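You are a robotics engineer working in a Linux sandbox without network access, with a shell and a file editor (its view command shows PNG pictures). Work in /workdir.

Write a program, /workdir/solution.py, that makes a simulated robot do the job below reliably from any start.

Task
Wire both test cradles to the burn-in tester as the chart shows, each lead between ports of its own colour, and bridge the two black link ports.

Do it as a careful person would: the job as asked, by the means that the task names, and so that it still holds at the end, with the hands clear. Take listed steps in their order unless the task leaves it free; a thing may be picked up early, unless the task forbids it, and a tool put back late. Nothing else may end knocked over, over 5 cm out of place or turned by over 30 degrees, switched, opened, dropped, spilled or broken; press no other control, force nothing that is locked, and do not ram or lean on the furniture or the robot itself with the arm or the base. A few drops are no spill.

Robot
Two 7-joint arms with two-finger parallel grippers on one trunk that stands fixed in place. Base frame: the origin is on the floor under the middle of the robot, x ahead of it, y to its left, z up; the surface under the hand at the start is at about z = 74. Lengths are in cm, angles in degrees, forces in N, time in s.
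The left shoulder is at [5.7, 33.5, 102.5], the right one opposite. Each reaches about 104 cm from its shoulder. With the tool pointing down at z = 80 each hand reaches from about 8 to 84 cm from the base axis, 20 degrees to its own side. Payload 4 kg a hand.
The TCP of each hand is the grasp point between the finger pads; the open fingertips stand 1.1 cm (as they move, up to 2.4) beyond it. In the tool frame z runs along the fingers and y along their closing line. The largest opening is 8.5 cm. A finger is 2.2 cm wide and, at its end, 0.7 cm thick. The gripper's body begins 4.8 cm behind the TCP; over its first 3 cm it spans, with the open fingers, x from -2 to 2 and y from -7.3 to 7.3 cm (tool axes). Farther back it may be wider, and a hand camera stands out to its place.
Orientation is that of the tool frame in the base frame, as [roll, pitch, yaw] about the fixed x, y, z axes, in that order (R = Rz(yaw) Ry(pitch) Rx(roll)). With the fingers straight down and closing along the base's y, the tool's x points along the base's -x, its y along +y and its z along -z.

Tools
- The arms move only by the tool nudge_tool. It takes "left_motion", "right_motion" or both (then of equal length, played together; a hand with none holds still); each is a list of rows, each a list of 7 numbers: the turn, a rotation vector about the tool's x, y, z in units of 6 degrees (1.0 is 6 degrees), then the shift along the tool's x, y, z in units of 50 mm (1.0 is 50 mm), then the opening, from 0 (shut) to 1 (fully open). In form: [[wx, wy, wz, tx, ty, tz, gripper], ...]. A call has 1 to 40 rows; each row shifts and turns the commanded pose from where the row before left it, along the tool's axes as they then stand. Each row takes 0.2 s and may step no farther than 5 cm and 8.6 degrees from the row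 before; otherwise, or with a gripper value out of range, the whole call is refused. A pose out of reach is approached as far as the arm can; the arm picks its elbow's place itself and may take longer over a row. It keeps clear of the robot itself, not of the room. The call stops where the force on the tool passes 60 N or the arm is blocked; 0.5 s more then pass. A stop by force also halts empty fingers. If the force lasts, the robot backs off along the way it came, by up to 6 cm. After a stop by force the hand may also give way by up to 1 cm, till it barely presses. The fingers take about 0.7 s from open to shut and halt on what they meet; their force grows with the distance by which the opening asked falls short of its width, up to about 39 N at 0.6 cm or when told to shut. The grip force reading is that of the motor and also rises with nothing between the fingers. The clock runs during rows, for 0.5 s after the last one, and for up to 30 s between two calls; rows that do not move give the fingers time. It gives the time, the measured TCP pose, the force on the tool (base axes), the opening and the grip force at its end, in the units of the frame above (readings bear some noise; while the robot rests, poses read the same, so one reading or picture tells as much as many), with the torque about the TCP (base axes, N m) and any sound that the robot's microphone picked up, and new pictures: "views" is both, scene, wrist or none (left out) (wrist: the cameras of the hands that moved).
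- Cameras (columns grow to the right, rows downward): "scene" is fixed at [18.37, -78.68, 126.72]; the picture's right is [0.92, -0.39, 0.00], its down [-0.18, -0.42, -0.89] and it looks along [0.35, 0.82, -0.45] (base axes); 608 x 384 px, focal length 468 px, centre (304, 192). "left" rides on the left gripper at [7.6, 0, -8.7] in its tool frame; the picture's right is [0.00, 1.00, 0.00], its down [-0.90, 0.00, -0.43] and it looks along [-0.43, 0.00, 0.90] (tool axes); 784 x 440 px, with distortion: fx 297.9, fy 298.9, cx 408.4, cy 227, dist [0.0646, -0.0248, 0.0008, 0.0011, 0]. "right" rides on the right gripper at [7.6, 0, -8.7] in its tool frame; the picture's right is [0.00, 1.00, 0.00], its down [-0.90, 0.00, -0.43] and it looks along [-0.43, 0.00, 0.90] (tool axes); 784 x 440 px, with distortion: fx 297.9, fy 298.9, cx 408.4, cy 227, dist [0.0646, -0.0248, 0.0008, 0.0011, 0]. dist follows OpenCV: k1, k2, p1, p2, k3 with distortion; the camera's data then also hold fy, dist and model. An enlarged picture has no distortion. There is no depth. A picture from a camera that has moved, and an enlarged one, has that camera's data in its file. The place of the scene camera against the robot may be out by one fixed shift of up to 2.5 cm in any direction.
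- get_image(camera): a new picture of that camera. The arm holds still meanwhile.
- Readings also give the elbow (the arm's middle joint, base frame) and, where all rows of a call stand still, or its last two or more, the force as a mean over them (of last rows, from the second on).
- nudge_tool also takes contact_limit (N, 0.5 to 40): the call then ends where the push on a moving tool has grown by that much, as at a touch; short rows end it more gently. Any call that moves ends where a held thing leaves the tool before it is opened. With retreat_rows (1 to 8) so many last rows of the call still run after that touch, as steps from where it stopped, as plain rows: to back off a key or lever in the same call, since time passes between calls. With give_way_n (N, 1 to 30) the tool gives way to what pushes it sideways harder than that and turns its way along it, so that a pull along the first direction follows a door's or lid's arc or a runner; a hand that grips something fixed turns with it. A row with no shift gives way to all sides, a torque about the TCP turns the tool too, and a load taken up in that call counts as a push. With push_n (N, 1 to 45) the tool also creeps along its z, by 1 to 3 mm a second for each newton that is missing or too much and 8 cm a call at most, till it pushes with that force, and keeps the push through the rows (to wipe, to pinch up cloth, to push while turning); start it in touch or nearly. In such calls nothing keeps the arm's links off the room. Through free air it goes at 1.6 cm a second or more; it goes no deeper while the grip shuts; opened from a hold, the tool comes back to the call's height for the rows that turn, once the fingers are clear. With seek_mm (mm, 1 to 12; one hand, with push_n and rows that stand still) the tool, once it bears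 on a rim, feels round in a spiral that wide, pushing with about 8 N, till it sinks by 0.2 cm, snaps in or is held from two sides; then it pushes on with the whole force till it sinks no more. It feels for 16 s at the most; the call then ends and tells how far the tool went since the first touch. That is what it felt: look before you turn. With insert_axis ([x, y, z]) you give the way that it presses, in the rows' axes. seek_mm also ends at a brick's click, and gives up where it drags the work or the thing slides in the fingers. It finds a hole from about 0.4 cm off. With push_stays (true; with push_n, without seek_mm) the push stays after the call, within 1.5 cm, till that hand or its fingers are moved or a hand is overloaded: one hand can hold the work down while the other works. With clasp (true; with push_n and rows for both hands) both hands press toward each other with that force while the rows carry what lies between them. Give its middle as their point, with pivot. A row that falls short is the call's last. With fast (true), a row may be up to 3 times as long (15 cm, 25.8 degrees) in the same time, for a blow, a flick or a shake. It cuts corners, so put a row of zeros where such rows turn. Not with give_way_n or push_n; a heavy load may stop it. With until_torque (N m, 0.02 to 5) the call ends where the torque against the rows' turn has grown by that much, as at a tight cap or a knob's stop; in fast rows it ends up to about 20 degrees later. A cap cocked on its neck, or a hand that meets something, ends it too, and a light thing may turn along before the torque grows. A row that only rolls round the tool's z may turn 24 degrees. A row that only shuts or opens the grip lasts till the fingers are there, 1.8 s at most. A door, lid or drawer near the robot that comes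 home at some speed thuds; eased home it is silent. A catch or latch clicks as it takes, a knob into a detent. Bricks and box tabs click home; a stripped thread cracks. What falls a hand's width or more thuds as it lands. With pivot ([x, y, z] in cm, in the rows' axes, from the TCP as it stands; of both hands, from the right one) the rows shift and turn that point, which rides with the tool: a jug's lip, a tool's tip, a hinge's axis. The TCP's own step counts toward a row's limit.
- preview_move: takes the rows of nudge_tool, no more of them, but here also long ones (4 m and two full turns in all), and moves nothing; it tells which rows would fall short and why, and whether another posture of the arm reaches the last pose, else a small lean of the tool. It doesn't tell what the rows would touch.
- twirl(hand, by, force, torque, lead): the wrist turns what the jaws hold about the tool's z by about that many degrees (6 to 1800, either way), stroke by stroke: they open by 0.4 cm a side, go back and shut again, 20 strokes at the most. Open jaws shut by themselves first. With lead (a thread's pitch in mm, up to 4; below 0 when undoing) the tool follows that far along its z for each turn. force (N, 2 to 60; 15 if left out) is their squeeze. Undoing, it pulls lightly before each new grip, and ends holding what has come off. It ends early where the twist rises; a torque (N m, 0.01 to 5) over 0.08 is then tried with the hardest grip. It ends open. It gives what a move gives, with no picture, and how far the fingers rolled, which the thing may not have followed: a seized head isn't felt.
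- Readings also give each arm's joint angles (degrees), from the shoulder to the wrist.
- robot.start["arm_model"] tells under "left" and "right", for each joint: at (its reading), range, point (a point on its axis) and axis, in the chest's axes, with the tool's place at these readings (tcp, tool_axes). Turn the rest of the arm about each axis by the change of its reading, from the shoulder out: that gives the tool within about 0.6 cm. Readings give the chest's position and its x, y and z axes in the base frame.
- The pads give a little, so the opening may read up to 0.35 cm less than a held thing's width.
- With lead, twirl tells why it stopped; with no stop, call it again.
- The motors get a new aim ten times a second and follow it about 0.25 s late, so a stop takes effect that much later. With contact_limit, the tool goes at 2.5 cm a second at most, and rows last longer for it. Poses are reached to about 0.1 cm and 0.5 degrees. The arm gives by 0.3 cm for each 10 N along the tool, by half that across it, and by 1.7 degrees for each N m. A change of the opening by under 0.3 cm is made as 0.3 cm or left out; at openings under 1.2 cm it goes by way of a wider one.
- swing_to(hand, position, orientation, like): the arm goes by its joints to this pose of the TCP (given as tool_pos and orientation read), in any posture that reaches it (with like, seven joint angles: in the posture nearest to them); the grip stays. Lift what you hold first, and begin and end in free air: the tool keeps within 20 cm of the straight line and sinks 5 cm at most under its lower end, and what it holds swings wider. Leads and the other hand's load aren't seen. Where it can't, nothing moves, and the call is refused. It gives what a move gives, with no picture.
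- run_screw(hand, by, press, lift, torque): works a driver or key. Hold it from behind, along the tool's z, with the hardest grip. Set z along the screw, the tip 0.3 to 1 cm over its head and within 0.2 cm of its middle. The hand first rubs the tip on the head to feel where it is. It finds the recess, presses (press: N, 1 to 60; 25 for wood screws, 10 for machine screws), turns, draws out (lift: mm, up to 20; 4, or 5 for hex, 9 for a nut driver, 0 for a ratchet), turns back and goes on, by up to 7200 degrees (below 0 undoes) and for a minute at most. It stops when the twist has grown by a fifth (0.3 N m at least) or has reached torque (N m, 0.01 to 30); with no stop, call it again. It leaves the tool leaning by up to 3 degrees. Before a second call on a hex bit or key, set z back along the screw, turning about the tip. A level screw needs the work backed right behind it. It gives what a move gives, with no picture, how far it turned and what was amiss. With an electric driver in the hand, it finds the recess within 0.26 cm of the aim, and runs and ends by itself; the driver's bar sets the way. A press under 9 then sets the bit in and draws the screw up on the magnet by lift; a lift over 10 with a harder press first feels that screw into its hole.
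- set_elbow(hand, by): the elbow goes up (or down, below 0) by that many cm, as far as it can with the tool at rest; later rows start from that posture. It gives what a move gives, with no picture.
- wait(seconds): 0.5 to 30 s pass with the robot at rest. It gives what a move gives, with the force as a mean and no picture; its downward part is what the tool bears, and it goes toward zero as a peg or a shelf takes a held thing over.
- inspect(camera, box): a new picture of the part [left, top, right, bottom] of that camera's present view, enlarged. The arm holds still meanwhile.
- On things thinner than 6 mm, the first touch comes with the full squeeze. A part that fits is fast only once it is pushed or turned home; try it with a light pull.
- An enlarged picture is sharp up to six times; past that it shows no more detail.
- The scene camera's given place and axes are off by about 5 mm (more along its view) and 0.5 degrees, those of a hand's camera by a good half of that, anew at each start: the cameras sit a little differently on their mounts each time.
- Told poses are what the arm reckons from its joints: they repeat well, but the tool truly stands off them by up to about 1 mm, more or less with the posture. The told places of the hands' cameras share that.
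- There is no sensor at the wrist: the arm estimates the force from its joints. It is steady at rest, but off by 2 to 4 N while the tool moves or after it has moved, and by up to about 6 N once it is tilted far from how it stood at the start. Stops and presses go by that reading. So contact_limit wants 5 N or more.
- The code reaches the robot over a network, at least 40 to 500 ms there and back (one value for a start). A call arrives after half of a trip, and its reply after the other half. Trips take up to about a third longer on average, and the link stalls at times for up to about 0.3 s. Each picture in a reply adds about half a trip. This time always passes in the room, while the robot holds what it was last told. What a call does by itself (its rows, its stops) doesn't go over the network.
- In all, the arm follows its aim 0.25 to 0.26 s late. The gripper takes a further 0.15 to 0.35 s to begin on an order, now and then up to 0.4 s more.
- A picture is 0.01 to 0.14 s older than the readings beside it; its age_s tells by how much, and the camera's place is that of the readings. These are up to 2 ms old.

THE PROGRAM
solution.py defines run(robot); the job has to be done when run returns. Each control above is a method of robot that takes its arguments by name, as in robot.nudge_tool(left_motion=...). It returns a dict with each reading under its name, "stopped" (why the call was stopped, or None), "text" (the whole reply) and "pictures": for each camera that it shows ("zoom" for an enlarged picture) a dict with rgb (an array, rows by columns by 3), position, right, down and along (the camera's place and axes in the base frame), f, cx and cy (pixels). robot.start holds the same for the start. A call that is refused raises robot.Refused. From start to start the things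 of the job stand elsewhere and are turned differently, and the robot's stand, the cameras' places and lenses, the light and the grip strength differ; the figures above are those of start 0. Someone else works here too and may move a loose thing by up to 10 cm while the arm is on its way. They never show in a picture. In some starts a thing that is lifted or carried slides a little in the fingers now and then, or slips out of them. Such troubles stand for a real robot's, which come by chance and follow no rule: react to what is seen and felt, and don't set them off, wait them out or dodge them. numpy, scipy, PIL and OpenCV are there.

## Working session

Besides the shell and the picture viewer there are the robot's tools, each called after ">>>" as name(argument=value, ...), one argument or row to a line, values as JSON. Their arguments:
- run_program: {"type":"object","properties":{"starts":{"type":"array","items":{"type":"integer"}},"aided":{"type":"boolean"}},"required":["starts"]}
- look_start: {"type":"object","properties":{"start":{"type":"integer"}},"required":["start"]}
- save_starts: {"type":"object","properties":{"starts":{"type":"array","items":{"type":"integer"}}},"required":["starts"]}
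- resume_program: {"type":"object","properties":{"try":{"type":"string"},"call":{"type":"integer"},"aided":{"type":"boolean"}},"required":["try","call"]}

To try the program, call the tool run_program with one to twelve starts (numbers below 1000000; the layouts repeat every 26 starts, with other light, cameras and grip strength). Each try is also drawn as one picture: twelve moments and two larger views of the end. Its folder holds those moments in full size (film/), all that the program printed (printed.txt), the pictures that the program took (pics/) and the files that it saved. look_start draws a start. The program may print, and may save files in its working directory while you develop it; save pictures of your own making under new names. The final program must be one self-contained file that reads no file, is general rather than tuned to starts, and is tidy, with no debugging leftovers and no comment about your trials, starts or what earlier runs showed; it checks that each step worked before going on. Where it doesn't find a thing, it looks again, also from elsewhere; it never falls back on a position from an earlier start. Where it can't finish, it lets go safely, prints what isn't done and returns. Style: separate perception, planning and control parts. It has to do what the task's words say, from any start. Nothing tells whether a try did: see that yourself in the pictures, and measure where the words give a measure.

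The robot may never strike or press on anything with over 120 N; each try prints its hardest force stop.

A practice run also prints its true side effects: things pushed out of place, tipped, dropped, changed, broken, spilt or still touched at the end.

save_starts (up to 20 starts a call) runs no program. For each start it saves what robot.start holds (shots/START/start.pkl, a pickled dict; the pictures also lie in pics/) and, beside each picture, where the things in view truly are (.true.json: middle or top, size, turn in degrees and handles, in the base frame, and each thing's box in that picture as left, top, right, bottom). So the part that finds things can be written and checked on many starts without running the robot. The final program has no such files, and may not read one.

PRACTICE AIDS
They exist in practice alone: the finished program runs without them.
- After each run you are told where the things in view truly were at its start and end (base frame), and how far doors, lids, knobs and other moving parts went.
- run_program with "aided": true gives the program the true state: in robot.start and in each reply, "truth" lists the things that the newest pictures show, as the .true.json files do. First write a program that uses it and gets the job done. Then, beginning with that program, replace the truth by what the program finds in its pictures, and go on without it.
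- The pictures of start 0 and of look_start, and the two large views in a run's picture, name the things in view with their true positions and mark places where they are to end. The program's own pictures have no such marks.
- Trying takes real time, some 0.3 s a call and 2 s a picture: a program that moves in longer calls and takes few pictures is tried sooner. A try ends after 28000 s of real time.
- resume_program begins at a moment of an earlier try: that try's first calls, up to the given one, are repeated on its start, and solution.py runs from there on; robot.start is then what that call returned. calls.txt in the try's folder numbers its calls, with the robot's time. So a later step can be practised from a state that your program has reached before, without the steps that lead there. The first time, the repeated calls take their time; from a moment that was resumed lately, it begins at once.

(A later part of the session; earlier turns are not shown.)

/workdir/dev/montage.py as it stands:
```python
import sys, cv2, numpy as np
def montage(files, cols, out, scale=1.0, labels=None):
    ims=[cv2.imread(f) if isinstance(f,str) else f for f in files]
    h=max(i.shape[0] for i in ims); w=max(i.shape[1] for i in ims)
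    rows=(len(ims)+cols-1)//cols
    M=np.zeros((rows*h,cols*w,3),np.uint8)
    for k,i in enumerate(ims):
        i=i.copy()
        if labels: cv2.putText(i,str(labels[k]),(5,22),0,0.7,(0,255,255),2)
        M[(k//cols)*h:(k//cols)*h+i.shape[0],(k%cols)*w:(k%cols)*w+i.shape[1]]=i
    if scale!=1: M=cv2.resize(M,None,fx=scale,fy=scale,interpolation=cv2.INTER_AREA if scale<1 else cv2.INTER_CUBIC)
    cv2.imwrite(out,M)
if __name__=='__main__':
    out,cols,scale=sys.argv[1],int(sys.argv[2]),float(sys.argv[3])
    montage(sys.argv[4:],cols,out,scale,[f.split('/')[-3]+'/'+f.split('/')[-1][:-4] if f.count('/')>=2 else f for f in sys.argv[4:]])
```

```bash
cd /workdir; cat src/d_plan.py
```

```text
# ======================================================================
# Planning
# ======================================================================

GRIP_TILT = 10.0
GRIP_STATION = -0.5
SNUG_OPENING = 1.9
# Ways to stand over a plug: opening, offset to the side, skew, lean away from the panels, and cost.
GRIPS = ((2.6, 0, 0, 0, 0), (2.1, 0, 0, 0, 0.2), (2.1, 0.2, 0, 0, 0.4), (2.1, -0.2, 0, 0, 0.4), (1.8, 0.05, 0, 0, 0.7),
         (1.8, -0.05, 0, 0, 0.7), (3.0, 0, 14, 0, 1.2), (3.0, 0, -14, 0, 1.2), (3.6, 0, 28, 0, 1.8),
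         (3.6, 0, -28, 0, 1.8), (2.1, 0, 0, 12, 1.6))
CARRY_HEIGHT = 7.0
# What is added to the cost of a step for its purpose: the lower, the sooner it comes.
MAKE_ROOM, FINISH_LEAD, RESEAT, MOVE_OVER, TIDY, SLIDE = -15.0, -14.0, -6.0, -4.0, -4.0, 2.0
# What is added if the plug has to be turned the long way round, which puts a twist in its cord.
TWIST = 8.0
# Nearer to the panels than this, a loose plug can get shut in under the seated ones.
SAFE_DEPTH = 8.5
# The shape of a cord that hangs between two ports: distance from the panel, and share of the way to the middle.
HANGING_CORD = np.array([(3, 0.0), (6, 0.03), (10, 0.17), (14, 0.45), (17, 0.77), (18.2, 1.0)])


@dataclass
class Grasp:
    """Where the fingers shut, and how they get there.

    Where cords hang over the plug, the shut fingers come down beside them, at
    the offset given as entry, and push them aside before they open. The plug
    is drawn back to that offset before it is lifted. Fingers that press on the
    plug's cord can only tow it, in about the direction given.
    """
    tool: Pose
    opening: float
    cost: float
    entry: np.ndarray = None
    tow: np.ndarray = None


@dataclass
class Step:
    """Take a plug to a port, or slide it to a place where it is easier to take.

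    With a port, the place is where the plug is laid down if it will not go in.
    """
    plug: Plug
    grasp: Grasp
    cost: float
    port: int
    place: Pose


@dataclass
class Opening:
    """A way to begin a lead: the plug, its port and its own cost.

    Harm is what it costs each other lead that is still loose, hindrance what
    each other lead costs it by being wired already.
    """
    plug: Plug
    port: int
    cost: float
    harm: dict
    hindrance: dict


def calibration_poses(rig, hand):
    """Tool poses that show the hand's ports from many sides."""
    s = SIDE[hand]
    stances = [(-10, 0, 14, 0, 35, 0), (-9, -9, 13, 35, 25, 0), (-9, 4, 13, -20, 25, 0), (-7, 0, 14, 0, 20, 20),
               (-7, 0, 14, 0, 20, -20), (-5, 6, 9, 0, 8, 0), (-5, -6, 9, 0, 8, 0), (-8, -16, 11, 0, 20, 0)]
    return [rig.frame @ Pose([x, s * (18 + y), z], fingers_down(s * yaw, tilt, s * roll))
            for x, y, z, yaw, tilt, roll in stances]


def survey_poses(rig, hand, shift=(0, 0)):
    """Tool poses whose pictures together cover the leads on the hand's side."""
    s = SIDE[hand]
    stances = [(-21, -6), (-6, 2), (-7, 19), (-5, 36), (-21, 28), (-23, 11)]
    if hand == "right":
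        stances = [(x, 1.15 * y) for x, y in stances]
    return [rig.frame @ Pose([x + shift[0], s * y + shift[1], 20], fingers_down(0, -5)) for x, y in stances]


def survey_bounds(rig, hand):
    """Two corners of the space in which the hand looks for leads."""
    near, far = (-16, 44) if hand == "left" else (-54, 14)
    return rig.frame.p + [-40, near, 0.1], rig.frame.p + [8, far, 8.0]


def own_ports(hand):
    """The pairs of ports that the hand can reach."""
    return (CRADLE_PAIRS[:4] if hand == "left" else CRADLE_PAIRS[4:]) + [LINK]


def laid_flat(pose, table):
    """A plug's pose without its roll, and set down on the table if it is nearly there."""
    heading = np.degrees(np.arctan2(pose.R[1, 0], pose.R[0, 0]))
    pitch = -np.degrees(np.arcsin(pose.R[2, 0]))
    if abs(pitch) < 4 and pose.p[2] < table + BODY_HALF_WIDTH + 0.3:
        return Pose([*pose.p[:2], table + BODY_HALF_WIDTH], turn("z", heading))
    return Pose(pose.p, turn("z", heading) @ turn("y", pitch))


def lowest_tip(tool, opening):
    """The height of the fingertips' lowest corner."""
    half_sizes = [PAD_HALF_LENGTH, opening / 2 + FINGER_PROFILE[0, 1]]
    return tool.to_world([0, 0, fingertip_reach(opening)])[2] - abs(tool.R[2, :2]) @ half_sizes


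def tool_through(point, axes, lowest, opening):
    """The tool pose with these axes whose z runs through the point and whose fingertips end at this height."""
    tool = Pose(point, axes)
    return tool.shifted(axes[:, 2] * (lowest - lowest_tip(tool, opening)) / axes[2, 2])


def plain_grip(pose, opening):
    """The tool pose in which the fingers hold a plug best."""
    return tool_through(pose.to_world([GRIP_STATION, 0, 0]), pose.R @ fingers_down(0, GRIP_TILT),
                        pose.p[2] - BODY_HALF_WIDTH + 0.2, opening)


def deep_grip(pose):
    """The tool pose in which the fingers hold a plug that sticks in a port, even if it droops."""
    return plain_grip(pose, SNUG_OPENING).shifted(-0.5 * UP)


def raised(tool, lowest):
    """The tool drawn back along its z until the fingertips are at this height."""
    return tool_through(tool.p, tool.R, lowest, 2 * BODY_HALF_WIDTH)


class Surroundings:
    """What lies near one plug: hard things, to be missed, and cords, which give way."""

    SHAPE = np.vstack([grid_points([-1.3, -0.55, 0.1], [1.31, 0.56, 0.11], 0.2),
                       grid_points([-2.4, 0, 0], [2.9, 0.1, 0.1], 0.2)])

    def __init__(self, scene, rig, clutter, plug):
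        def near(parts, radius):
            points = np.vstack(parts + [np.zeros((0, 3))])
            return points[np.linalg.norm(points[:, :2] - plug.pose.p[:2], axis=1) < radius]

        boxes = rig.frame.to_world(np.vstack([grid_points(low, high + 0.01, (high - low)[2] / 12)
                                              for low, high in rig.boxes()]))
        seated = [other.pose.to_world(np.vstack([self.SHAPE, PLUG_BODY])) for other in scene.seated.values()]
        others = [other for other in scene.loose if other is not plug]
        self.rig, self.table = rig, rig.table
        self.fixed = near([boxes[~rig.in_boxes(boxes, -0.3)], clutter] + seated, 18)
        self.plugs = near([other.pose.to_world(self.SHAPE) for other in others], 18)
        self.cords = near([scene.cords], 20)
        self.sprung = near([other.pose.p for other in others if other.anchor is not None], 18)

    def blocked(self, tool, opening):
        return in_gripper(self.plugs, tool, opening, 0.15).any() or in_gripper(self.fixed, tool, opening, 0.25).any()

    def cramped(self, tool, opening):
        return in_gripper(self.plugs, tool, opening, 0.35).any() or in_gripper(self.fixed, tool, opening, 0.6).any()

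    def bumps(self, pose):
        """Whether a plug in this pose would run into another one or into something fixed."""
        for points, margin in ((self.plugs, -0.15), (self.fixed, 0.3)):
            x, y, z = pose.to_local(points).T
            if ((abs(x - 0.2) < 2.7) & (abs(y) < np.where(abs(x) < 1.5, 0.65, 0.3) + margin) & (z < 1.5)).any():
                return True
        return False

    def cord_length(self, tool, ahead, half_width, heights):
        """How much cord lies in a rectangle round the tool's z, between two heights over the table."""
        x, y, _ = tool.to_local(self.cords).T
        z = self.cords[:, 2] - self.table
        inside = (-x > ahead[0]) & (-x < ahead[1]) & (abs(y) < half_width) & (z > heights[0]) & (z <= heights[1])
        return max(0.0, inside.sum() / 15 - 0.15)

    def lifting_cost(self, tool, top):
        """How likely a plug that is lifted here takes a cord along."""
        top -= self.table
        return (3.0 * min(self.cord_length(tool, (0.0, 3.9), 0.8, (top - 0.45, 99)), 2)
                + 0.8 * min(self.cord_length(tool, (-2.4, 0.0), 0.7, (top - 0.2, 99)), 2))

    def overhang(self, tool, half_width, top):
        """The cost of the cords that hang where the fingers stand; near their ports they give way least."""
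        stiffness = 1 + np.clip((SAFE_DEPTH + 1 - self.rig.depth(tool.p)) / 3, 0, 2)
        return stiffness * self.cord_length(tool, (-1.3, 1.3), half_width, (top - self.table - 0.3, 99))

    def ways_in(self, tool, pose, opening, lifts):
        """A few different offsets by which the fingers come and go (None: straight down and up), with their costs."""
        top = pose.p[2] + BODY_HALF_WIDTH
        in_the_way = self.overhang(tool, opening / 2 + 0.7, top)
        straight = 2.0 * in_the_way + lifts * self.lifting_cost(tool, top)
        level, options = sweeping_pose(tool, top), []
        radii = (1.2, 2.0, 3.0, 4.2, 5.5) if straight > 0.8 else (2.0,)
        for radius, angle in itertools.product(radii, range(0, 360, 30)):
            offset = turn("z", tool.yaw + angle) @ [radius, 0, 0]
            if any(self.blocked(level.shifted(k * offset), 0.0) for k in (1.0, 0.5, 0.0)):
                continue
            cost = 0.6 + 0.2 * radius + 0.12 * in_the_way + 2.0 * self.overhang(level.shifted(offset), 1.2, top)
            cost += 0.15 * max(radius - 1.2, 0) * self.overhang(level.shifted(offset / 2), 0.8, top)
            if lifts:
                cost += self.lifting_cost(tool.shifted(offset), top) + 0.3 * max(np.cos(np.radians(angle)), 0)
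                cost += 1.0 * (self.bumps(pose.shifted(offset)) or self.blocked(tool.shifted(offset), 1.3))
                cost += 9.0 * in_gripper(self.fixed, tool.shifted(offset), 1.3, 0.2).any()
            options.append((cost, offset))
        return [(straight, None)] + cheapest_apart(options, lambda offset: offset)


def crowds(other, pose):
    """Whether a plug in the other pose leaves no room for the fingers round one in this pose."""
    return in_gripper(other.to_world(Surroundings.SHAPE), plain_grip(pose, 2.1), 2.1, 0.15).any()


def cheapest_apart(options, position, allowed=lambda thing: True):
    """The three cheapest of some (cost, thing) options whose positions lie well apart."""
    chosen = []
    for cost, thing in sorted(options, key=lambda option: option[0]):
        if all(np.linalg.norm(position(thing) - position(other)) > 1.9 for _, other in chosen) and allowed(thing):
            chosen.append((cost, thing))
            if len(chosen) == 3:
                break
    return chosen


def sweeping_pose(tool, top):
    """The tool without its forward tilt, just over a plug whose top is at this height."""
    tip = raised(tool, top).to_world([0, 0, fingertip_reach(0.0)])
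    return tool_through(tip, fingers_down(tool.yaw, 0, np.degrees(np.arcsin(tool.R[2, 1]))), top + 0.15, 0.0)


def grips(pose, around):
    """The ways in which the fingers fit round a plug's body, best first."""
    underside = max(pose.p[2] - BODY_HALF_WIDTH, around.table)
    away = np.sign(pose.R[:, 1] @ around.rig.inward)
    found = []
    for (opening, side, skew, lean, penalty), station in itertools.product(GRIPS, (GRIP_STATION, GRIP_STATION - 0.4)):
        point, axes = pose.to_world([station, side, 0]), pose.R @ fingers_down(skew, GRIP_TILT, away * lean)
        tool = tool_through(point, axes, underside + 0.2 - lean / 120, opening)
        if around.blocked(tool, opening):
            continue
        cost = penalty + 0.6 * (station != GRIP_STATION) + 0.8 * around.cramped(tool, opening)
        if underside < around.table + 0.25 and around.cord_length(tool, (-1.2, 1.2), opening / 2 + 0.7, (0, 0.65)) > 0:
            tool, cost = tool_through(point, axes, around.table + 0.4, opening), cost + 0.5 + lean / 5
        cost += 1.0 * around.cord_length(tool, (-1.2, 1.2), opening / 2 + 0.5, (underside - around.table + 0.65, 1.1))
        found.append(Grasp(tool, opening, cost))
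    return sorted(found, key=lambda grasp: grasp.cost)


def body_grasps(pose, around):
    """Ways to take a plug so that it can be plugged in."""
    found = grips(pose, around)
    ways = around.ways_in(found[0].tool, pose, found[0].opening, lifts=True) if found else []
    return [Grasp(grasp.tool, grasp.opening, grasp.cost + extra, entry) for grasp in found for extra, entry in ways]


def presses(plug, pose, around):
    """Ways to set the shut fingers on top of a plug or of its cord, in order to slide it."""
    top = pose.p[2] + BODY_HALF_WIDTH
    spots = [(pose.to_world([station, side, BODY_HALF_WIDTH]), None, -0.4 * station + 0.2 * (side != 0))
             for station in (0, -0.9, -1.6) for side in (0, 0.35, -0.35)]
    for k in (3, 6, 10, 14, 18) if plug.cord is not None else ():
        way = np.append(unit(plug.cord[k + 1] - plug.cord[k - 1]), 0)
        spots.append((np.append(plug.cord[k], around.table + 2 * CORD_RADIUS), way, 1.0 + 0.03 * k))
    found = {}
    for (spot, tow, penalty), skew in itertools.product(spots, (0, 45, -45, 90, -90, 135, -135, 180)):
        tool = tool_through(spot, fingers_down(pose.yaw + skew), spot[2], 0.0)
        if abs(tool.yaw) < 130 and not around.blocked(tool, 0.0):
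            grazed = in_gripper(around.plugs, tool.shifted(-0.8 * UP), 0.0, 0.1).sum()
            cost = penalty + abs(tool.yaw) / 200 + min(0.2 * grazed, 3)
            if tow is not None:
                cost += max(around.cord_length(tool, (-1.2, 1.2), 0.9, (0, 1.0)) - 2.8, 0)
            found.setdefault(None if tow is None else tuple(spot), []).append(Grasp(tool, 0.0, cost, tow=tow))
    result = []
    for group in found.values():
        group = sorted(group, key=lambda grasp: grasp.cost)[:6]
        for extra, entry in around.ways_in(group[0].tool, pose, 0.6, lifts=False):
            result += [Grasp(grasp.tool, 0.0, grasp.cost + extra, entry, grasp.tow) for grasp in group]
    return result


def slid_tool(grasp, pose, place):
    """Where the tool ends when it slides a plug from one pose to another."""
    spin = turn("z", place.yaw - pose.yaw) if grasp.tow is None else np.eye(3)
    return Pose(grasp.tool.p + (place.p - pose.p) * [1, 1, 0], spin @ grasp.tool.R)


def long_way_round(tool, hand):
    """Whether the wrist reaches this pose only by turning outward by more than half a turn."""
    return SIDE[hand] * tool.yaw < -INWARD_LIMIT


def can_slide(grasp, pose, place, around, hand):
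    """Whether the fingers would get the plug to this place without running into anything."""
    offset = (place.p - pose.p) * [1, 1, 0]
    if grasp.tow is not None and (np.linalg.norm(offset) < 3 or unit(offset) @ grasp.tow < 0.75):
        return False
    tools = (grasp.tool.shifted(0.3 * offset), grasp.tool.shifted(0.6 * offset), slid_tool(grasp, pose, place))
    return not any(long_way_round(tool, hand) or around.blocked(tool, 0.0) for tool in tools)


def swing(point, port, rig):
    """The heading to which its cord turns a plug at this point once the lead's other plug is in the port."""
    x, y, _ = rig.port_pose(port).to_local(point)
    return np.degrees(np.arctan2(0.8 * y + 4 * np.tanh(y), 22 + x))


def awkwardness(heading, hand):
    """The cost of a plug's heading; the wrist turns far outward but only a little way inward."""
    outward = SIDE[hand] * wrap(heading)
    return np.clip((-outward - 45) / 10, 0, 3) + np.clip((outward - 110) / 10, 0, 3)


def better_places(plug, pose, around, rig, hand):
    """Poses to which a plug could be slid so that it is easier to take, with their costs."""
    top = around.table + 2 * BODY_HALF_WIDTH
    anchor, heading = plug.anchor, wrap(pose.yaw - rig.yaw)
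    options = []
    for radius, angle in itertools.product((1.5, 2.5, 4.0, 6.0, 8.5), range(0, 360, 30)):
        offset = turn("z", pose.yaw + angle) @ [radius, 0, 0]
        if anchor is not None:
            turn_by = swing(pose.p + offset, anchor, rig) - swing(pose.p, anchor, rig)
        else:
            turn_by = -np.clip(heading, -60, 60) * (awkwardness(heading, hand) > 0)
        place = Pose([*(pose.p + offset)[:2], around.table + BODY_HALF_WIDTH], turn("z", pose.yaw + turn_by))
        x, y, _ = rig.frame.to_local(place.p)
        if not -27 < x < -4.5 or y > max(34, rig.frame.to_local(pose.p)[1]):
            continue
        found = grips(place, around)
        tool = found[0].tool if found else plain_grip(place, 2.1)
        cost = (found[0].cost if found else 4.0) + 0.2 * radius + awkwardness(heading + turn_by, hand)
        overhang = around.overhang(tool, 2.0, top)
        cost += min(2.0 * overhang + around.lifting_cost(tool, top), 1.0 + 0.3 * overhang)
        cost += (0.7 if anchor is None else 0.25) * max(SAFE_DEPTH + 2.5 + x, 0)
        cost += 0.6 * np.maximum(5 - np.linalg.norm(around.sprung - place.p, axis=1), 0).sum()
        cost += 2.0 * any(around.bumps(pose.shifted(k * offset)) for k in (0.35, 0.7, 1.0))
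        cost += 0.15 * abs(offset @ rig.leftward) * around.overhang(tool.shifted(-offset / 2), 0.8, top)
        if plug.colour == BLACK:
            cost += 0.5 * sum(covering(pair, place, rig) for pair in CRADLE_PAIRS)
        options.append((cost, place))
    return options


def covering(pair, pose, rig):
    """How much the cord between a pair of ports would hang over a loose plug in this pose."""
    depth = np.linspace(HANGING_CORD[0, 0], HANGING_CORD[-1, 0], 30)
    share = np.interp(depth, *HANGING_CORD.T)[:, None] / 2
    cord = np.vstack([rig.ports[a] + share * (rig.ports[b] - rig.ports[a]) - depth[:, None] * rig.inward
                      for a, b in (pair, pair[::-1])])
    x, y, _ = laid_flat(pose, rig.table).to_local(cord).T
    gap = np.hypot(np.maximum(abs(x - 0.7) - 2.2, 0), y).min()
    return (1.5 + np.clip((SAFE_DEPTH + 2 - rig.depth(pose.p)) / 2, 0, 2)) * np.exp(-(gap / 1.8) ** 2)


def free_leads(scene, rig, hand):
    """For each empty pair of ports that the hand serves, the two plugs of the loose lead that belongs there."""
    def offset(plug):
        return SIDE[hand] * rig.frame.to_local((plug.pose.p + plug.partner.pose.p) / 2)[1]

    leads = {}
    for pair in own_ports(hand):
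        colour = PORT_COLOUR[pair[0]]
        plugs = [plug for plug in scene.loose if plug.colour == colour and plug.partner and plug.anchor is None]
        contested = colour != BLACK and not any(plug.colour == colour for plug in scene.seated.values())
        if plugs and not set(pair) & set(scene.seated):
            plug = max(plugs, key=offset)
            if offset(plug) > -3 or len(plugs) > 2 or not contested:
                leads[pair] = (plug, plug.partner)
    return leads


def shutting_in(ports, pose, rig):
    """How much plugs seated in these ports would keep the hand from a loose plug in this pose."""
    aside = abs((rig.ports[list(ports)] - pose.p) @ rig.leftward)
    return np.clip((SAFE_DEPTH - rig.depth(pose.p)) / 3, 0, 1) * np.clip((6 - aside) / 3, 0, 1).sum()


def carried_along(first, second, port, rig):
    """Where the stiff cord leaves the second plug of a lead once the first has gone to this port.

    The nearer it lies to the port's axis, the farther it is dragged toward the panel.
    """
    aside = abs((second.p - rig.ports[port]) @ rig.leftward)
    advance = 1.0 + 0.5 * rig.depth(first.p) * np.exp(-(aside / 4.7) ** 2)
    spread = (3.1 - 0.17 * aside) * np.sign((second.p - first.p) @ rig.leftward)
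    point = second.p + min(advance, rig.depth(second.p) - PIN_TIP) * rig.inward + spread * rig.leftward
    return Pose(point, turn("z", rig.yaw + swing(second.p, port, rig)))


def openings(pair, leads, wired, rig, hand):
    """The ways to begin one of the free leads, given the pairs of ports that are wired already.

    If its left plug goes to the left port, the cord hangs without a loop.
    """
    for (first, second), port in itertools.product((leads[pair], leads[pair][::-1]), pair):
        side = np.sign((second.pose.p - first.pose.p) @ rig.leftward)
        looped = (side > 0) != (port == pair[1])
        swung = carried_along(first.pose, second.pose, port, rig)
        cost = 2.0 * looped + 0.4 * (side != SIDE[hand]) + 0.7 * awkwardness(swung.yaw - rig.yaw, hand)
        cost += np.clip(1.5 - side * (second.pose.p - rig.ports[port]) @ rig.leftward / 1.5, 0, 3.5)
        trouble = 1 + 0.3 * cost
        hindrance = {other: trouble * (covering(other, swung, rig) + 2.0 * shutting_in(other, swung, rig))
                     for other in [*leads, *wired] if other != pair}
        cost += sum(hindrance[other] for other in wired) + 1.0 * shutting_in([port], swung, rig)
        harm = {other: 1.5 * looped for other in leads if other != pair}
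        for other in harm:
            for plug in leads[other]:
                x, y, _ = (plug.pose.p - second.pose.p) @ rig.frame.R
                harm[other] += (-5 < x < 8 and side * y > 0) * np.clip((7 - side * y) / 2, 0, 1.5)
            hindrance[other] += covering(other, first.pose, rig) + 0.5 * covering(other, second.pose, rig)
        yield Opening(first, port, cost + harm.get(LINK, 0), harm, hindrance)


def regrets(ways, effort):
    """For each opening, how much dearer the best order that starts with it is than the best of all."""
    def cost(way, lead, order):
        before, after = order[:order.index(lead)], order[order.index(lead) + 1:]
        return way.cost + sum(way.hindrance[other] for other in before) + sum(way.harm[other] for other in after)

    def cheapest(lead, order):
        return min(cost(way, lead, order) + effort[way.plug] for way in ways[lead])

    totals = {order: sum(cheapest(lead, order) for lead in order) for order in itertools.permutations(ways)}
    for lead in ways:
        order = min((order for order in totals if order[0] == lead), key=totals.get)
        regret = totals[order] - min(totals.values()) - cheapest(lead, order)
        least = min(effort[way.plug] for way in ways[lead])
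        yield from ((way, cost(way, lead, order) + regret + 0.3 * least) for way in ways[lead])


class Planner:
    """Lists what one hand could do next in a scene, and remembers what it has tried."""

    def __init__(self, rig, clutter, hand):
        self.rig, self.clutter, self.hand = rig, clutter, hand
        self.tried = []

    def steps(self, scene, due):
        """The possible steps, best first; due are the ports that are to get a plug home now."""
        rig = self.rig
        leads = free_leads(scene, rig, self.hand)
        free = [plug for lead in leads.values() for plug in lead]
        begun = [plug for plug in scene.loose if MATE.get(plug.anchor) in due - set(scene.seated)]
        poses = {plug: laid_flat(plug.pose, rig.table) for plug in scene.loose}
        around = {plug: Surroundings(scene, rig, self.clutter, plug) for plug in scene.loose}
        grasps = {plug: body_grasps(poses[plug], around[plug]) for plug in free + begun}
        effort = {plug: min([grasp.cost for grasp in grasps[plug]] + [4.0]) for plug in free}
        wired = [pair for pair in CHART if set(pair) <= set(scene.seated)]
        ways = {pair: list(openings(pair, leads, wired, rig, self.hand)) for pair in leads if pair[0] in due}
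        goals = [(plug, MATE[plug.anchor], FINISH_LEAD) for plug in begun]
        goals += [(way.plug, way.port, cost) for way, cost in regrets(ways, effort)]

        steps = [self._from_port(plug, port, RESEAT) for port, plug in scene.seated.items() if port in due]
        steps += [self._from_port(plug.partner, MATE[plug.anchor], MOVE_OVER) for plug in begun]
        for plug, port, cost in goals:
            steps += self._from_table(plug, grasps[plug], port, cost)

        to_slide = {plug: cost + SLIDE for plug, _, cost in sorted(goals, key=lambda goal: goal[2])[1::-1]}
        to_slide.update({plug: TIDY for plug in free if rig.depth(plug.pose.p) < SAFE_DEPTH
                         or around[plug].blocked(plain_grip(poses[plug], 2.1), 2.1)})
        to_slide.update({other: MAKE_ROOM for plug in begun if not grasps[plug] for other in scene.loose
                         if other is not plug and crowds(other.pose, poses[plug])})
        for plug, cost in to_slide.items():
            steps += self._slides(plug, poses[plug], around[plug], cost)
        return sorted(steps, key=lambda step: step.cost + self._penalty(step))

    def last_resorts(self, scene, due):
        """Untried steps that may bring a hidden plug to light by moving the other end of its lead."""
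        steps = []
        for port in sorted(due - set(scene.seated)):
            if MATE[port] in scene.seated:
                steps.append(self._from_port(scene.seated[MATE[port]], port, MOVE_OVER))
                continue
            for plug in scene.loose:
                distance = np.linalg.norm(plug.pose.p - self.rig.ports[port])
                if plug.colour == PORT_COLOUR[port] and plug.partner is None and plug.quality > 0.75 and distance < 25:
                    around = Surroundings(scene, self.rig, self.clutter, plug)
                    grasps = body_grasps(laid_flat(plug.pose, self.rig.table), around)
                    steps += self._from_table(plug, grasps, port, distance / 10)
        return sorted((step for step in steps if self._penalty(step) < 3), key=lambda step: step.cost)

    def _from_table(self, plug, grasps, port, cost):
        pose = laid_flat(plug.pose, self.rig.table)
        for grasp in grasps:
            aside = -2.0 * pose.R[:, 0] * [1, 1, 0] if grasp.entry is None else grasp.entry
            twist = TWIST * long_way_round(grasp.tool, self.hand)
            yield Step(plug, grasp, cost + grasp.cost + twist, port, pose.shifted(aside))

    def _from_port(self, plug, port, cost):
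        """Push a seated plug home, or move it over to another port so that its cord draws the far plug out."""
        place = plug.pose.shifted(-SAFE_DEPTH * self.rig.inward - (PORT_HEIGHT - BODY_HALF_WIDTH) * UP)
        return Step(plug, Grasp(deep_grip(plug.pose), SNUG_OPENING, 0.0), cost, port, place)

    def _slides(self, plug, pose, around, cost):
        places, chosen = better_places(plug, pose, around, self.rig, self.hand), {}
        for grasp in presses(plug, pose, around):
            if grasp.tool not in chosen:
                chosen[grasp.tool] = cheapest_apart(places, lambda place: place.p,
                                                    lambda place: can_slide(grasp, pose, place, around, self.hand))
            for extra, place in chosen[grasp.tool]:
                yield Step(plug, grasp, cost + extra + grasp.cost, None, place)

    def _penalty(self, step):
        """Steps that resemble earlier ones with the same plug, which cannot have worked, count for less."""
        def way(one):
            entry = np.zeros(3) if one.grasp.entry is None else one.grasp.entry
            return np.concatenate([entry + one.grasp.tool.p - one.plug.pose.p, one.place.p * (one.port is None)])

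        penalty = 0.0
        for old in self.tried:
            moved = np.linalg.norm(old.plug.pose.p - step.plug.pose.p)
            if old.plug.colour == step.plug.colour and (old.port is None) == (step.port is None):
                alike = moved < 1.2 and np.linalg.norm(way(old) - way(step)) < 1.5
                penalty += 2.0 * alike + 1.0 * (moved < 1.2) + 0.6 * (moved < 3 or moved < 7 and step.port is None)
                penalty += 1.5 * (moved > 7 and None not in (old.plug.port, step.plug.port))
        return penalty
```

```bash
cd /workdir; cat src/f_job.py
```

```text
# ======================================================================
# Control: handling plugs
# ======================================================================

TOUCH = 9.0
TRAVEL_HEIGHT, CLEAR_HEIGHT = 11.0, 19.0
PUSH, PUSH_STIFFNESS = 24.0, 20.0
HOME_GAP = BODY_HALF_LENGTH - PIN_TIP
# How far the wrist gives under a push, and the pitch and yaw through which a jammed plug is rocked.
SAG = 1.5
ROCKING = ((0, 0), (0, 0), (2, 0), (4, 0), (6, 0), (4, 1), (2, 1), (0, 0), (-2, 0), (0, -1), (2, -1), (3, 0), (0, 0))


class Failed(Exception):
    """A step did not work."""


class Handler:
    """Carries out single steps with one arm, checking each part of them."""

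    def __init__(self, arm, rig):
        self.arm, self.rig = arm, rig
        self.held = None

    def is_empty(self):
        return self.arm.width < 0.9

    def can_do(self, step):
        tool, pose = step.grasp.tool, laid_flat(step.plug.pose, self.rig.table)
        if step.port is None:
            goal = slid_tool(step.grasp, pose, step.place)
        else:
            goal = self.rig.seat(step.port).shifted(self.rig.inward) @ pose.inverse() @ tool
        return self.arm.reaches(raised(tool, self.rig.table + TRAVEL_HEIGHT), tool, goal)

    def carry_out(self, step):
        """Do a step and leave the hand empty and clear; raises Failed if the step did not work."""
        try:
            if step.port is None:
                self.slide(step)
            else:
                self.plug_in(step)
        finally:
            self.withdraw()

    def withdraw(self):
        """Let go and rise clear. A cord that has caught on a finger is followed toward its ports till it slips off."""
        arm, height = self.arm, self.rig.table + CLEAR_HEIGHT
        if self.held is not None:
            arm.hold(opening=min(max(arm.width, 1.0) + 0.6, FULL_OPENING))
            self.held = None
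        for limit in TOUCH * np.array([1, 1, 1, 1, 1.5, 1.5, 2, 2, 2.5, 2.5]):
            arm.move(raised(arm.pose, height), step=1.0, contact_limit=float(limit))
            if lowest_tip(arm.pose, arm.width) > height - 1:
                return
            caught, slack = arm.pose, arm.force
            arm.move(*[caught.shifted(1.5 * UP)] * 3, step=0.5)
            pull = arm.force - slack
            LOG('NOTE snag', caught.p, pull)
            if np.linalg.norm(pull) > 4:
                drop = np.clip(lowest_tip(caught, arm.width) - self.rig.table - CARRY_HEIGHT, 0, 2)
                arm.move(caught, caught.shifted(6 * unit(pull * [1, 1, 0]) - drop * UP), step=1.0, contact_limit=TOUCH)

    def approach(self, plug, grasp):
        """Bring the fingers just over a plug, pushing aside the cords that hang there."""
        arm, table = self.arm, self.rig.table
        top = laid_flat(plug.pose, table).p[2] + BODY_HALF_WIDTH
        ready = raised(grasp.tool, top + 0.25)
        if grasp.entry is None:
            path, opening = [ready], grasp.opening
        else:
            level = sweeping_pose(grasp.tool, top)
            path, opening = [level.shifted(grasp.entry), level, ready], 0.0
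        arm.move(raised(path[0], table + TRAVEL_HEIGHT), opening=opening)
        arm.move(*path, step=1.0, contact_limit=TOUCH)
        if np.linalg.norm(arm.pose.p - ready.p) > 0.7:
            raise Failed("something is in the way of the fingers")

    def slide(self, step):
        """Press the fingertips on a plug or on its cord and slide it to a better place."""
        arm, tool = self.arm, step.grasp.tool
        self.approach(step.plug, step.grasp)
        arm.move(tool.shifted(0.2 * UP), tool, step=0.5, contact_limit=TOUCH)
        start, goal = arm.pose, slid_tool(step.grasp, laid_flat(step.plug.pose, self.rig.table), step.place)
        goal = Pose([*goal.p[:2], start.p[2]], goal.R)
        free = arm.move(*[start] * 6, goal, step=0.4, push_n=8, contact_limit=2 * TOUCH)
        arm.move(arm.pose.shifted(UP), step=0.5)
        if not free or np.linalg.norm(arm.force[:2]) > 6:
            LOG('NOTE taut', free, np.linalg.norm(arm.pose.p - start.p), arm.force)
            arm.move(arm.pose.shifted((start.p - arm.pose.p) * [0.4, 0.4, 0]), step=0.5, contact_limit=TOUCH)

    def take(self, plug, grasp):
        """Look at a plug once more from just over it, and shut the fingers on its body."""
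        arm, pose, tool = self.arm, laid_flat(plug.pose, self.rig.table), grasp.tool
        self.approach(plug, grasp)
        arm.hold(opening=grasp.opening)
        if plug.port is None:
            seen, quality = fit_plug([arm.view()], plug.colour, pose, READY_SPREAD)
            LOG('  ready', _n[0] - 1, 'q', quality, pose.to_local(seen.p), seen.yaw - pose.yaw)
            if quality < 0.4:
                raise Failed("the plug is not where it was")
            seen = laid_flat(seen, self.rig.table)
            pose, tool = seen, seen @ pose.inverse() @ tool
        arm.move(raised(tool, pose.p[2] + BODY_HALF_WIDTH + 0.2), tool, step=0.5, contact_limit=TOUCH)
        if np.linalg.norm(arm.pose.p - tool.p) > 0.3:
            raise Failed("the fingers came down on something")
        self.grip(pose)

    def grip(self, pose):
        """Shut the fingers on the plug that stands between them, and note its pose in the tool's frame."""
        self.arm.hold(opening=0.0)
        held = self.arm.pose.inverse() @ pose
        self.held = Pose(held.p * [1, 0, 1], turn("y", np.degrees(np.arctan2(-held.R[2, 0], held.R[0, 0]))))
        if not 1.1 < self.arm.width < 1.6:
            raise Failed("the fingers did not shut on the plug alone")

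    def plug_in(self, step):
        """Take a plug and push it home in its port; if it will not go in, lay it down again."""
        colour, hole = step.plug.colour, self.rig.ports[step.port]
        self.arm.snapped = False
        self.take(step.plug, step.grasp)
        try:
            if step.plug.port is None:
                self.lift(colour, step.grasp.entry)
                self.carry(hole)
            elif step.plug.port != step.port:
                self.back_out(self.rig.ports[step.plug.port])
                self.travel(self.overhead(self.arm.pose))
                self.carry(hole)
            elif self.push_home(step.port):
                return
            for _ in range(3):
                self.back_out(hole)
                if self.enter(colour, hole) and self.push_home(step.port):
                    return
            raise Failed("the plug did not go home")
        except Failed:
            self.lay_down(step.place)
            raise

    def travel(self, *poses):
        """Move with a plug in the hand."""
        free = self.arm.move(*poses, step=1.0, contact_limit=TOUCH + 3)
        if self.is_empty():
            raise Failed("the plug slipped out")
        if not free:
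            raise Failed("the plug was held back on the way")

    def look_at_plug(self, colour):
        """Take a close view of the hand and find how the plug sits between the fingers."""
        view = self.arm.view(ZOOM_BOX)
        seen, quality = fit_held_plug(view, colour, self.held)
        LOG('  sight', view.index, 'q', quality, (self.held.inverse() @ seen).p, Rotation.from_matrix(self.held.R.T @ seen.R).as_rotvec(degrees=True))
        if quality > 0.4:
            self.held = seen
        tilt = np.degrees(np.arcsin(self.held.R[2, 0]))
        if quality < 0.3 or abs(tilt - GRIP_TILT) > 20:
            raise Failed("the plug has turned in the fingers")
        return view

    def lift(self, colour, aside):
        """Raise the plug; if a cord comes up with it, go down again and draw the plug out backward."""
        low = self.arm.pose.shifted(0.2 * UP)
        path = [low] if aside is None else [low, low.shifted(aside)]
        for _ in range(3):
            self.travel(*path, raised(path[-1], self.rig.table + CARRY_HEIGHT))
            if not cord_on_pin(self.look_at_plug(colour), colour, self.held):
                return
            LOG('NOTE cord on pin', _n[0] - 1)
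            low = path[-1].shifted(max(0.0, self.rig.table + BODY_HALF_WIDTH + 0.2 - (path[-1] @ self.held).p[2]) * UP)
            path = [low, low.shifted(-3.0 * (low @ self.held).R[:, 0] * [1, 1, 0])]
        raise Failed("a cord hangs over the plug")

    def tool_for(self, hole, gap):
        """The tool pose that puts the pin's tip so far before the hole."""
        return Pose(hole - (PIN_TIP + gap) * self.rig.inward, self.rig.frame.R) @ self.held.inverse()

    def gap(self, hole):
        return (hole - (self.arm.pose @ self.held).to_world([PIN_TIP, 0, 0])) @ self.rig.inward

    def off_the_panels(self):
        """The tool's pose, drawn back if need be until the plug is well clear of the panels."""
        pose = self.arm.pose
        return pose.shifted(-max(0, PIN_TIP + 1.5 - self.rig.depth((pose @ self.held).p)) * self.rig.inward)

    def overhead(self, tool):
        return tool.shifted((self.rig.table + CARRY_HEIGHT - lowest_tip(tool, self.arm.width)) * UP)

    def carry(self, hole):
        """Take the plug over the others and bring it down in front of the hole."""
        goal = self.tool_for(hole, 1.2)
        self.travel(self.off_the_panels(), self.overhead(goal), goal)

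    def back_out(self, hole):
        """Draw the pin out of the hole, if it is at all near it."""
        for _ in range(3):
            if self.gap(hole) < 0.8:
                self.arm.move(self.arm.pose.shifted((self.gap(hole) - 1.4) * self.rig.inward), step=0.4)
        if self.gap(hole) < 0.8 or self.is_empty():
            raise Failed("the plug would not come out again")

    def enter(self, colour, hole):
        """Aim the pin at the hole, both seen in one picture; True if it has gone in a little way."""
        arm, rig = self.arm, self.rig
        view = self.look_at_plug(colour)
        if cord_on_pin(view, colour, self.held):
            raise Failed("a cord hangs over the plug")
        pixel = locate_port(view, Pose(hole, rig.frame.R), 0.5, 0.45)
        LOG('  hole', None if pixel is None else pixel)
        if pixel is not None:
            ray = view.rays(pixel)
            hole = view.pose.p + ray * ((hole - view.pose.p) @ rig.inward) / (ray @ rig.inward)
        arm.move(self.tool_for(hole, 0.5), step=0.5, contact_limit=TOUCH)
        arm.move(self.tool_for(hole, -0.6), step=0.25, contact_limit=TOUCH)
        LOG('  gap', self.gap(hole), arm.force)
        if self.gap(hole) > -0.3:
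            arm.hold(rows=4, push_n=12, seek_mm=4, insert_axis=(rig.inward @ arm.pose.R).tolist())
            LOG('  seek gap', self.gap(hole))
        return self.gap(hole) < -0.3 and not self.is_empty()

    def push_home(self, port):
        """Push the plug in until it snaps; True if it has.

        A pin that jams is freed by rocking it. A plug that is held only by its
        top, or may have slid between the pads, is gripped anew where it sticks.
        """
        arm, rig, hole = self.arm, self.rig, self.rig.ports[port]
        shallow = self.held.p[2] > fingertip_reach(arm.width) + 0.1
        push, limit = (0.0, TOUCH + 3) if shallow else (PUSH, PUSH + 10)
        way = self.gap(hole) - HOME_GAP + push / PUSH_STIFFNESS
        arm.move(self.rocked(port, SAG * push / PUSH, 0).shifted(way * rig.inward), step=0.3, contact_limit=limit)
        LOG('  HOME', port, self.gap(hole) - HOME_GAP, arm.snapped, arm.force, self.held.p)
        LOG(*['NOTE shallow'] * int(shallow))
        self.ease_off()
        for force in (20, 24, 30):
            if arm.snapped or self.is_empty() or self.gap(hole) > -0.4:
                break
            if shallow or force > 20:
                self.regrip(port)
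            poses = [self.rocked(port, pitch, yaw) for pitch, yaw in ROCKING for _ in range(2)]
            arm.move(*poses, push_n=force, insert_axis=(rig.inward @ arm.pose.R).tolist())
            LOG('NOTE rock', force, self.gap(hole) - HOME_GAP, arm.snapped)
            self.ease_off()
        return arm.snapped

    def rocked(self, port, pitch, yaw):
        """The tool's pose, turned about the mouth of the port."""
        mouth = self.rig.port_pose(port)
        return mouth.nudged([0, 0, 0, 0, -pitch, yaw]) @ mouth.inverse() @ self.arm.pose

    def ease_off(self):
        """Take the push off a plug."""
        arm, inward = self.arm, self.rig.inward
        for _ in range(3):
            if -arm.force @ inward > 8:
                arm.move(arm.pose.shifted((arm.force @ inward + 3) / PUSH_STIFFNESS * inward), step=0.5)

    def regrip(self, port):
        """Take a fresh hold of a plug that has gone part of the way into its port."""
        pose = self.rig.seat(port).shifted(-0.5 * self.rig.inward)
        self.arm.hold(opening=SNUG_OPENING)
        self.arm.move(deep_grip(pose), step=0.4, contact_limit=TOUCH)
        self.grip(pose)

    def lay_down(self, place):
        """Draw the plug out of any port and set it down on the table."""
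        arm = self.arm
        if self.is_empty():
            return
        for _ in range(2):
            arm.move(self.off_the_panels(), step=0.4)
        goal = Pose(plain_grip(place, arm.width).p + 0.3 * UP, fingers_down(place.yaw, GRIP_TILT))
        if np.linalg.norm((arm.pose.p - goal.p)[:2]) > 4:
            arm.move(self.overhead(arm.pose), self.overhead(goal), step=1.0, contact_limit=2 * TOUCH)
        arm.move(arm.pose.shifted(min(goal.p[2] - arm.pose.p[2], 0) * UP), step=0.8, contact_limit=TOUCH)


# ======================================================================
# Control: the job
# ======================================================================

SURVEY_SHIFTS = ((0, 0), (-3, 4), (2, -4), (-6, 0))
STEPS_PER_TURN = 30
TURNS = 3
COME_OUT = 0.4


class Worker:
    """One arm with its own map of the ports, which wires the leads on its side."""

    def __init__(self, robot, hand):
        self.arm, self.hand = Arm(robot, hand), hand
        self.ports = set(np.ravel(own_ports(hand)).tolist())
        self.rig = self.planner = None
        self.allowance = {}

    def park(self):
        self.arm.move(Pose([45, 40 * SIDE[self.hand], NOMINAL_TABLE + 28], fingers_down(0, 10)), opening=FULL_OPENING)
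        self.arm.take_working_posture()

    def look_for_rig(self):
        """A rough port map, or None."""
        for x, y, z in ((46, 6, 24), (44, 0, 28), (44, 14, 28), (38, 6, 30), (52, 6, 28)):
            rig = find_rig(self.arm.view_from(Pose([x, y * SIDE[self.hand], NOMINAL_TABLE + z], fingers_down(0, 30))))
            if rig is not None:
                return rig
        self.park()
        return None

    def map_ports(self, rough):
        """Calibrate the camera on the ports; True if the ports on this side were seen well."""
        views = []
        for shift in (0, 2):
            views += [self.arm.view_from(pose.shifted(shift * UP)) for pose in calibration_poses(rough, self.hand)]
            error, rig, support = calibrate(views, rough)
            LOG('CAL', error, rig.frame.p, support)
            if sum(support[port] >= 2 for port in self.ports) >= 8:
                self.arm.camera.mount_error, self.rig = error, rig
                return True
        return False

    def survey(self, doubt):
        poses = survey_poses(self.rig, self.hand, SURVEY_SHIFTS[doubt])
        first = np.argmin([np.linalg.norm(pose.p - self.arm.pose.p) for pose in poses])
        views = [self.arm.view_from(pose) for pose in poses[first:] + poses[:first]]
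        low, high = survey_bounds(self.rig, self.hand)
        if self.planner is None:
            self.planner = Planner(self.rig, find_clutter(views, self.rig, low, high), self.hand)
        return read_scene(views, self.rig, low, high, doubt)

    def check(self, scene, home):
        """Strike from home the ports on this side whose plugs are missing or stand out."""
        LOG('OUT', *[(port, port in scene.seated and round(self.rig.shortfall(port, scene.seated[port].pose), 2)) for port in self.ports & home if port not in scene.seated or self.rig.shortfall(port, scene.seated[port].pose) > 0.26])
        home -= {port for port in self.ports if port not in scene.seated
                 or self.rig.shortfall(port, scene.seated[port].pose) > self.allowance.get(port, COME_OUT)}

    def due(self, home, last_turn):
        """The ports that this hand is to wire now. The link waits for the cradles, unless they cannot be finished."""
        link_waits = not last_turn and not set(MATE) - set(LINK) <= home
        return self.ports - home - set(LINK if link_waits else ())

    def work(self, home, last_turn):
        """Plug in leads until this side is done or nothing more can be done; True if anything was touched."""
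        handler, doubt, touched = Handler(self.arm, self.rig), 0, False
        for _ in range(STEPS_PER_TURN):
            scene = self.survey(doubt)
            self.check(scene, home)
            due = self.due(home, last_turn)
            if not due:
                break
            steps = self.planner.steps(scene, due)
            if doubt == len(SURVEY_SHIFTS) - 1:
                steps += self.planner.last_resorts(scene, due)
            step = first_possible(steps, handler.can_do)
            if step is None:
                LOG('NOSTEP', len(steps))
                doubt += 1
                if doubt == len(SURVEY_SHIFTS):
                    break
                continue
            doubt, touched = 0, True
            LOG('STEP', COLOUR_NAME[step.plug.colour], step.plug.pose.p, round(step.plug.pose.yaw), 'port', step.port, 'cost', step.cost, step.grasp.cost, 'open', step.grasp.opening, 'tip', lowest_tip(step.grasp.tool, 1.3) - self.rig.table, 'entry', step.grasp.entry, 'place', step.place.p, 'tow', step.grasp.tow is not None, 'rank', [s is step for s in steps].index(True))
            LOG(*['NOTE MOVE from', step.plug.port] * (step.plug.port is not None))
            LOG(*['NOTE LEAN', round(np.degrees(np.arcsin(step.grasp.tool.R[2, 1])))] * int(abs(step.grasp.tool.R[2, 1]) > 0.15))
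            self.planner.tried.append(step)
            try:
                handler.carry_out(step)
            except Failed as reason:
                LOG('FAILED', reason)
                print(f"Looking again for the {COLOUR_NAME[step.plug.colour]} plug: {reason}.")
                continue
            if step.port is not None:
                home.add(step.port)
                if step.plug.port == step.port:
                    self.allowance[step.port] = COME_OUT + max(self.rig.shortfall(step.port, step.plug.pose), 0)
        return touched


def first_possible(steps, can_do):
    """The first step that the arm can reach; steps that differ little from one out of reach are passed over."""
    refused = set()
    for step in steps:
        key = (step.plug, step.port, round(step.grasp.tool.yaw / 5), step.port is None and round(step.place.yaw))
        if key not in refused and len(refused) < 60:
            if can_do(step):
                return step
            refused.add(key)
    return None


def wire_all(workers, home):
    """Let the hands take turns until all ports are wired and a last look has found nothing amiss."""
    rig = workers[0].look_for_rig() or workers[1].look_for_rig()
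    if rig is None:
        return
    for turns_left, worker in itertools.product(reversed(range(TURNS)), workers):
        touched = False
        if worker.rig is not None or worker.map_ports(rig):
            rig = worker.rig
            touched = worker.work(home, last_turn=turns_left == 0)
        worker.park()
        if home == set(MATE) and not touched:
            return


def run(robot):
    workers, home = [Worker(robot, hand) for hand in SIDE], set()
    for worker in workers:
        worker.park()
    wire_all(workers, home)
    missing = [f"{COLOUR_NAME[PORT_COLOUR[a]]} from {PORT_PANEL[a]} to {PORT_PANEL[b]}"
               for a, b in CHART if not {a, b} <= home]
    print("Not wired: " + "; ".join(missing) if missing else "All nine leads are plugged in.")
```

```bash
cd /workdir; cat dev/hooks.py; cat dev/t41.py; cat dev/off.py; ls runs 2>/dev/null | tail -5; ls -d */ | head -30
```

```text
# ---- development hooks ----
import pickle, time, os, sys, traceback
_log = open('log.txt', 'w')
def LOG(*a):
    print(*[np.round(x, 2).tolist() if isinstance(x, np.ndarray) else (round(float(x), 2) if isinstance(x, (float, np.floating)) else x) for x in a], file=_log, flush=True)
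_n = [0]; _calls = [0]
_vi = View.__init__
def _view_init(self, picture, camera, tool, opening):
    _vi(self, picture, camera, tool, opening); self.index = _n[0]; _n[0] += 1
    with open('views.pkl', 'ab') as f: pickle.dump((self.index, camera.mount_error, camera.table_colour, tool.p, tool.R, opening), f)
View.__init__ = _view_init
_pl = Arm._play
def _play(self, rows, **o):
    before = self.reply; ok = _pl(self, rows, **o)
    if self.reply is before: LOG('NOTE REFUSED')
    pass; r = self.reply; h = self.hand
    extra = [l for l in r['text'].split('\n') if l and not l.startswith(('left', 'right', 'chest', 'clock'))]
    LOG('   mv', h[0], 't', r['clock'], len(rows), o, r[h + '_tool_pos'], r[h + '_orientation'], 'F', r[h + '_ft_force'], 'w', self.width, 'j7', r[h + '_joint angles'][6], extra)
    return ok
Arm._play = _play
_rs = read_scene
def read_scene(views, rig, low, high, doubt):
    t = time.time(); sc = _rs(views, rig, low, high, doubt)
    with open('scenes.pkl', 'ab') as f: pickle.dump(([v.index for v in views], rig.ports, low, high, doubt), f)
    LOG('SCENE', views[0].index, 'cpu', time.time() - t, 'wall', int(_wall()), ' '.join('%s%s(%.1f,%.1f,%.1f|%d q%.2f%s)' % (COLOUR_NAME[p.colour][:3], '' if p.port is None else p.port, *(p.pose.p - [0, 0, 74]), p.pose.yaw, p.quality, '' if p.partner else ' single') for p in sc.plugs if p.port is None))
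    return sc
def _wall(): return os.fstat(_log.fileno()).st_mtime % 100000
_ps = Planner.steps
def _steps(self, scene, home):  # home = due
    t = time.time(); r = _ps(self, scene, home); LOG('  plan cpu', time.time() - t, len(r))
    with open('plans.pkl', 'ab') as f: pickle.dump((_n[0], self.clutter, set(home), self.hand), f)
    return r
Planner.steps = _steps
from off import *
seen={}
for d in sorted(glob.glob('/workdir/runs/02[56]*')+glob.glob('/workdir/runs/03[067]*'),reverse=True):
    L=int(d.split('start')[-1])%26
    if L in seen: continue
    R=Run(d.split('/')[-1]); idx,ports,*_=R.S[0]; rig=Rig(ports); vs=[R.view(j) for j in idx]
    out=None
    for v in sorted(vs,key=lambda v:-np.linalg.norm(v.pose.p[:2]-rig.frame.p[:2]-[-24,-2])):
        res=11; xs=rig.frame.p[0]+np.arange(-3,-38,-1/res); ys=rig.frame.p[1]+np.arange(12,-12,-1/res); X,Y=np.meshgrid(xs,ys,indexing='ij'); P=np.stack([X,Y,np.full_like(X,rig.table+.3)],-1)
        im=sample(bgr(v),v.project(P)); ok=v.labels_at(P)!=HIDDEN
        out=im.copy() if out is None else np.where(ok[...,None],im,out)
    seen[L]=np.ascontiguousarray(out)
montage([seen[L] for L in sorted(seen)],7,'/workdir/view/m1.png',1,[str(L) for L in sorted(seen)])
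import sys,glob,json,os,time
sys.path.insert(0,'/workdir/dev')
import cam as _cam
from montage import montage
LOG=lambda *a:None; _n=[0]
for _f in sorted(glob.glob('/workdir/src/*.py')): exec(compile(open(_f).read(),_f,'exec'))
np.set_printoptions(precision=2,suppress=True,linewidth=160)
def files(run): return [f for f in sorted(glob.glob(f'/workdir/runs/{run}/pics/*.png'),key=lambda f:(int(f.split('/')[-1].split('_')[0]),f)) if '/000_' not in f]
_a=np.radians(25.53)
MOUNT=Pose([7.6,0,-8.69],np.array([[0,1,0],[-np.cos(_a),0,-np.sin(_a)],[-np.sin(_a),0,np.cos(_a)]]).T)
def mkview(f,camera,opening=8.5):
    p=_cam.load(f); told=Pose(p['position'],np.column_stack([p['right'],p['down'],p['along']]))
    return View(p,camera,told@MOUNT.inverse(),opening)
PAL=np.zeros((256,3),np.uint8); PAL[0]=(200,200,200); PAL[1]=(0,0,255);PAL[2]=(255,0,0);PAL[3]=(0,180,0);PAL[4]=(0,220,255);PAL[5]=(0,0,0);PAL[9]=(255,0,255)
def bgr(v): return np.ascontiguousarray((v.rgb*140).clip(0,255).astype(np.uint8)[:,:,::-1])
def calib006(s):
    F=files(f'006_start{s}'); cams={'left':Camera(),'right':Camera()}
    rig0=find_rig(mkview(F[0],cams['left'])); out={}
    for h,o in(('left',1),('right',12)):
        if h=='right': mkview(F[20],cams[h])
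        vs=[mkview(f,cams[h]) for f in F[o:o+7]]
        e,rig,sup=calibrate(vs,rig0); cams[h].mount_error=e
        out[h]=(cams[h],rig,sup,F[o:o+11])
    return out
def draw_scene(sc,rig,low,high,clutter=None,res=12):
    W,H=int((high[1]-low[1])*res),int((high[0]-low[0])*res); im=np.full((H,W,3),225,np.uint8)
    px=lambda P:np.column_stack([(high[1]-P[:,1])*res,(high[0]-P[:,0])*res]).astype(int)
    P=sc.cords[np.argsort(sc.cords[:,2])]
    if clutter is not None:
        for q in px(clutter): cv2.circle(im,tuple(q),2,(200,120,200),-1)
    for q,p in zip(px(P),P):
        c=cv2.applyColorMap(np.uint8([[np.clip((p[2]-rig.table)/5*255,0,255)]]),cv2.COLORMAP_JET)[0,0]
        cv2.rectangle(im,tuple(q-1),tuple(q+1),tuple(map(int,c)),-1)
    for q in px(rig.ports): cv2.circle(im,tuple(q),3,(0,0,0),1)
    for p in sc.plugs:
        o=px(p.pose.to_world([[1.4,.65,0],[1.4,0,0],[3,0,0],[1.4,0,0],[1.4,-.65,0],[-1.4,-.65,0],[-1.4,.65,0]])); cv2.polylines(im,[o.astype(np.int32)],True,(255,0,255),1)
        if p.partner is not None: cv2.line(im,*map(tuple,px(np.array([p.pose.p,p.partner.pose.p]))),(255,200,0),1)
    return im
import pickle
def _loadall(f):
    out=[]
    with open(f,'rb') as fh:
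        while True:
            try: out.append(pickle.load(fh))
            except EOFError: return out
class Run:
    def __init__(s,name):
        s.name=name; d=f'/workdir/runs/{name}'; s.F=files(name); s.V=_loadall(d+'/views.pkl'); s.S=_loadall(d+'/scenes.pkl')
    def view(s,i):
        _,e,tc,p,R,o=s.V[i]; v=View(_cam.load(s.F[i]),Camera(e,tc),Pose(p,R),o); v.index=i; return v
    def args(s,first):
        idx,ports,low,high,plugged=next(x for x in s.S if x[0][0]==first)
        return [s.view(i) for i in idx],Rig(ports),low,high,plugged
def topview(v,rig,yc,hw=22,res=11,z=0.6,xr=(-32,4)):
    xs=rig.frame.p[0]+np.arange(xr[1],xr[0],-1/res); ys=np.arange(yc+hw,yc-hw,-1/res)
    X,Y=np.meshgrid(xs,ys,indexing='ij')
    return np.ascontiguousarray(sample(bgr(v),v.project(np.stack([X,Y,np.full_like(X,rig.table+z)],-1))))
037_start206
037_start212
037_start213
037_start220
037_start248
dev/
pics/
runs/
shots/
src/
start0/
view/
```

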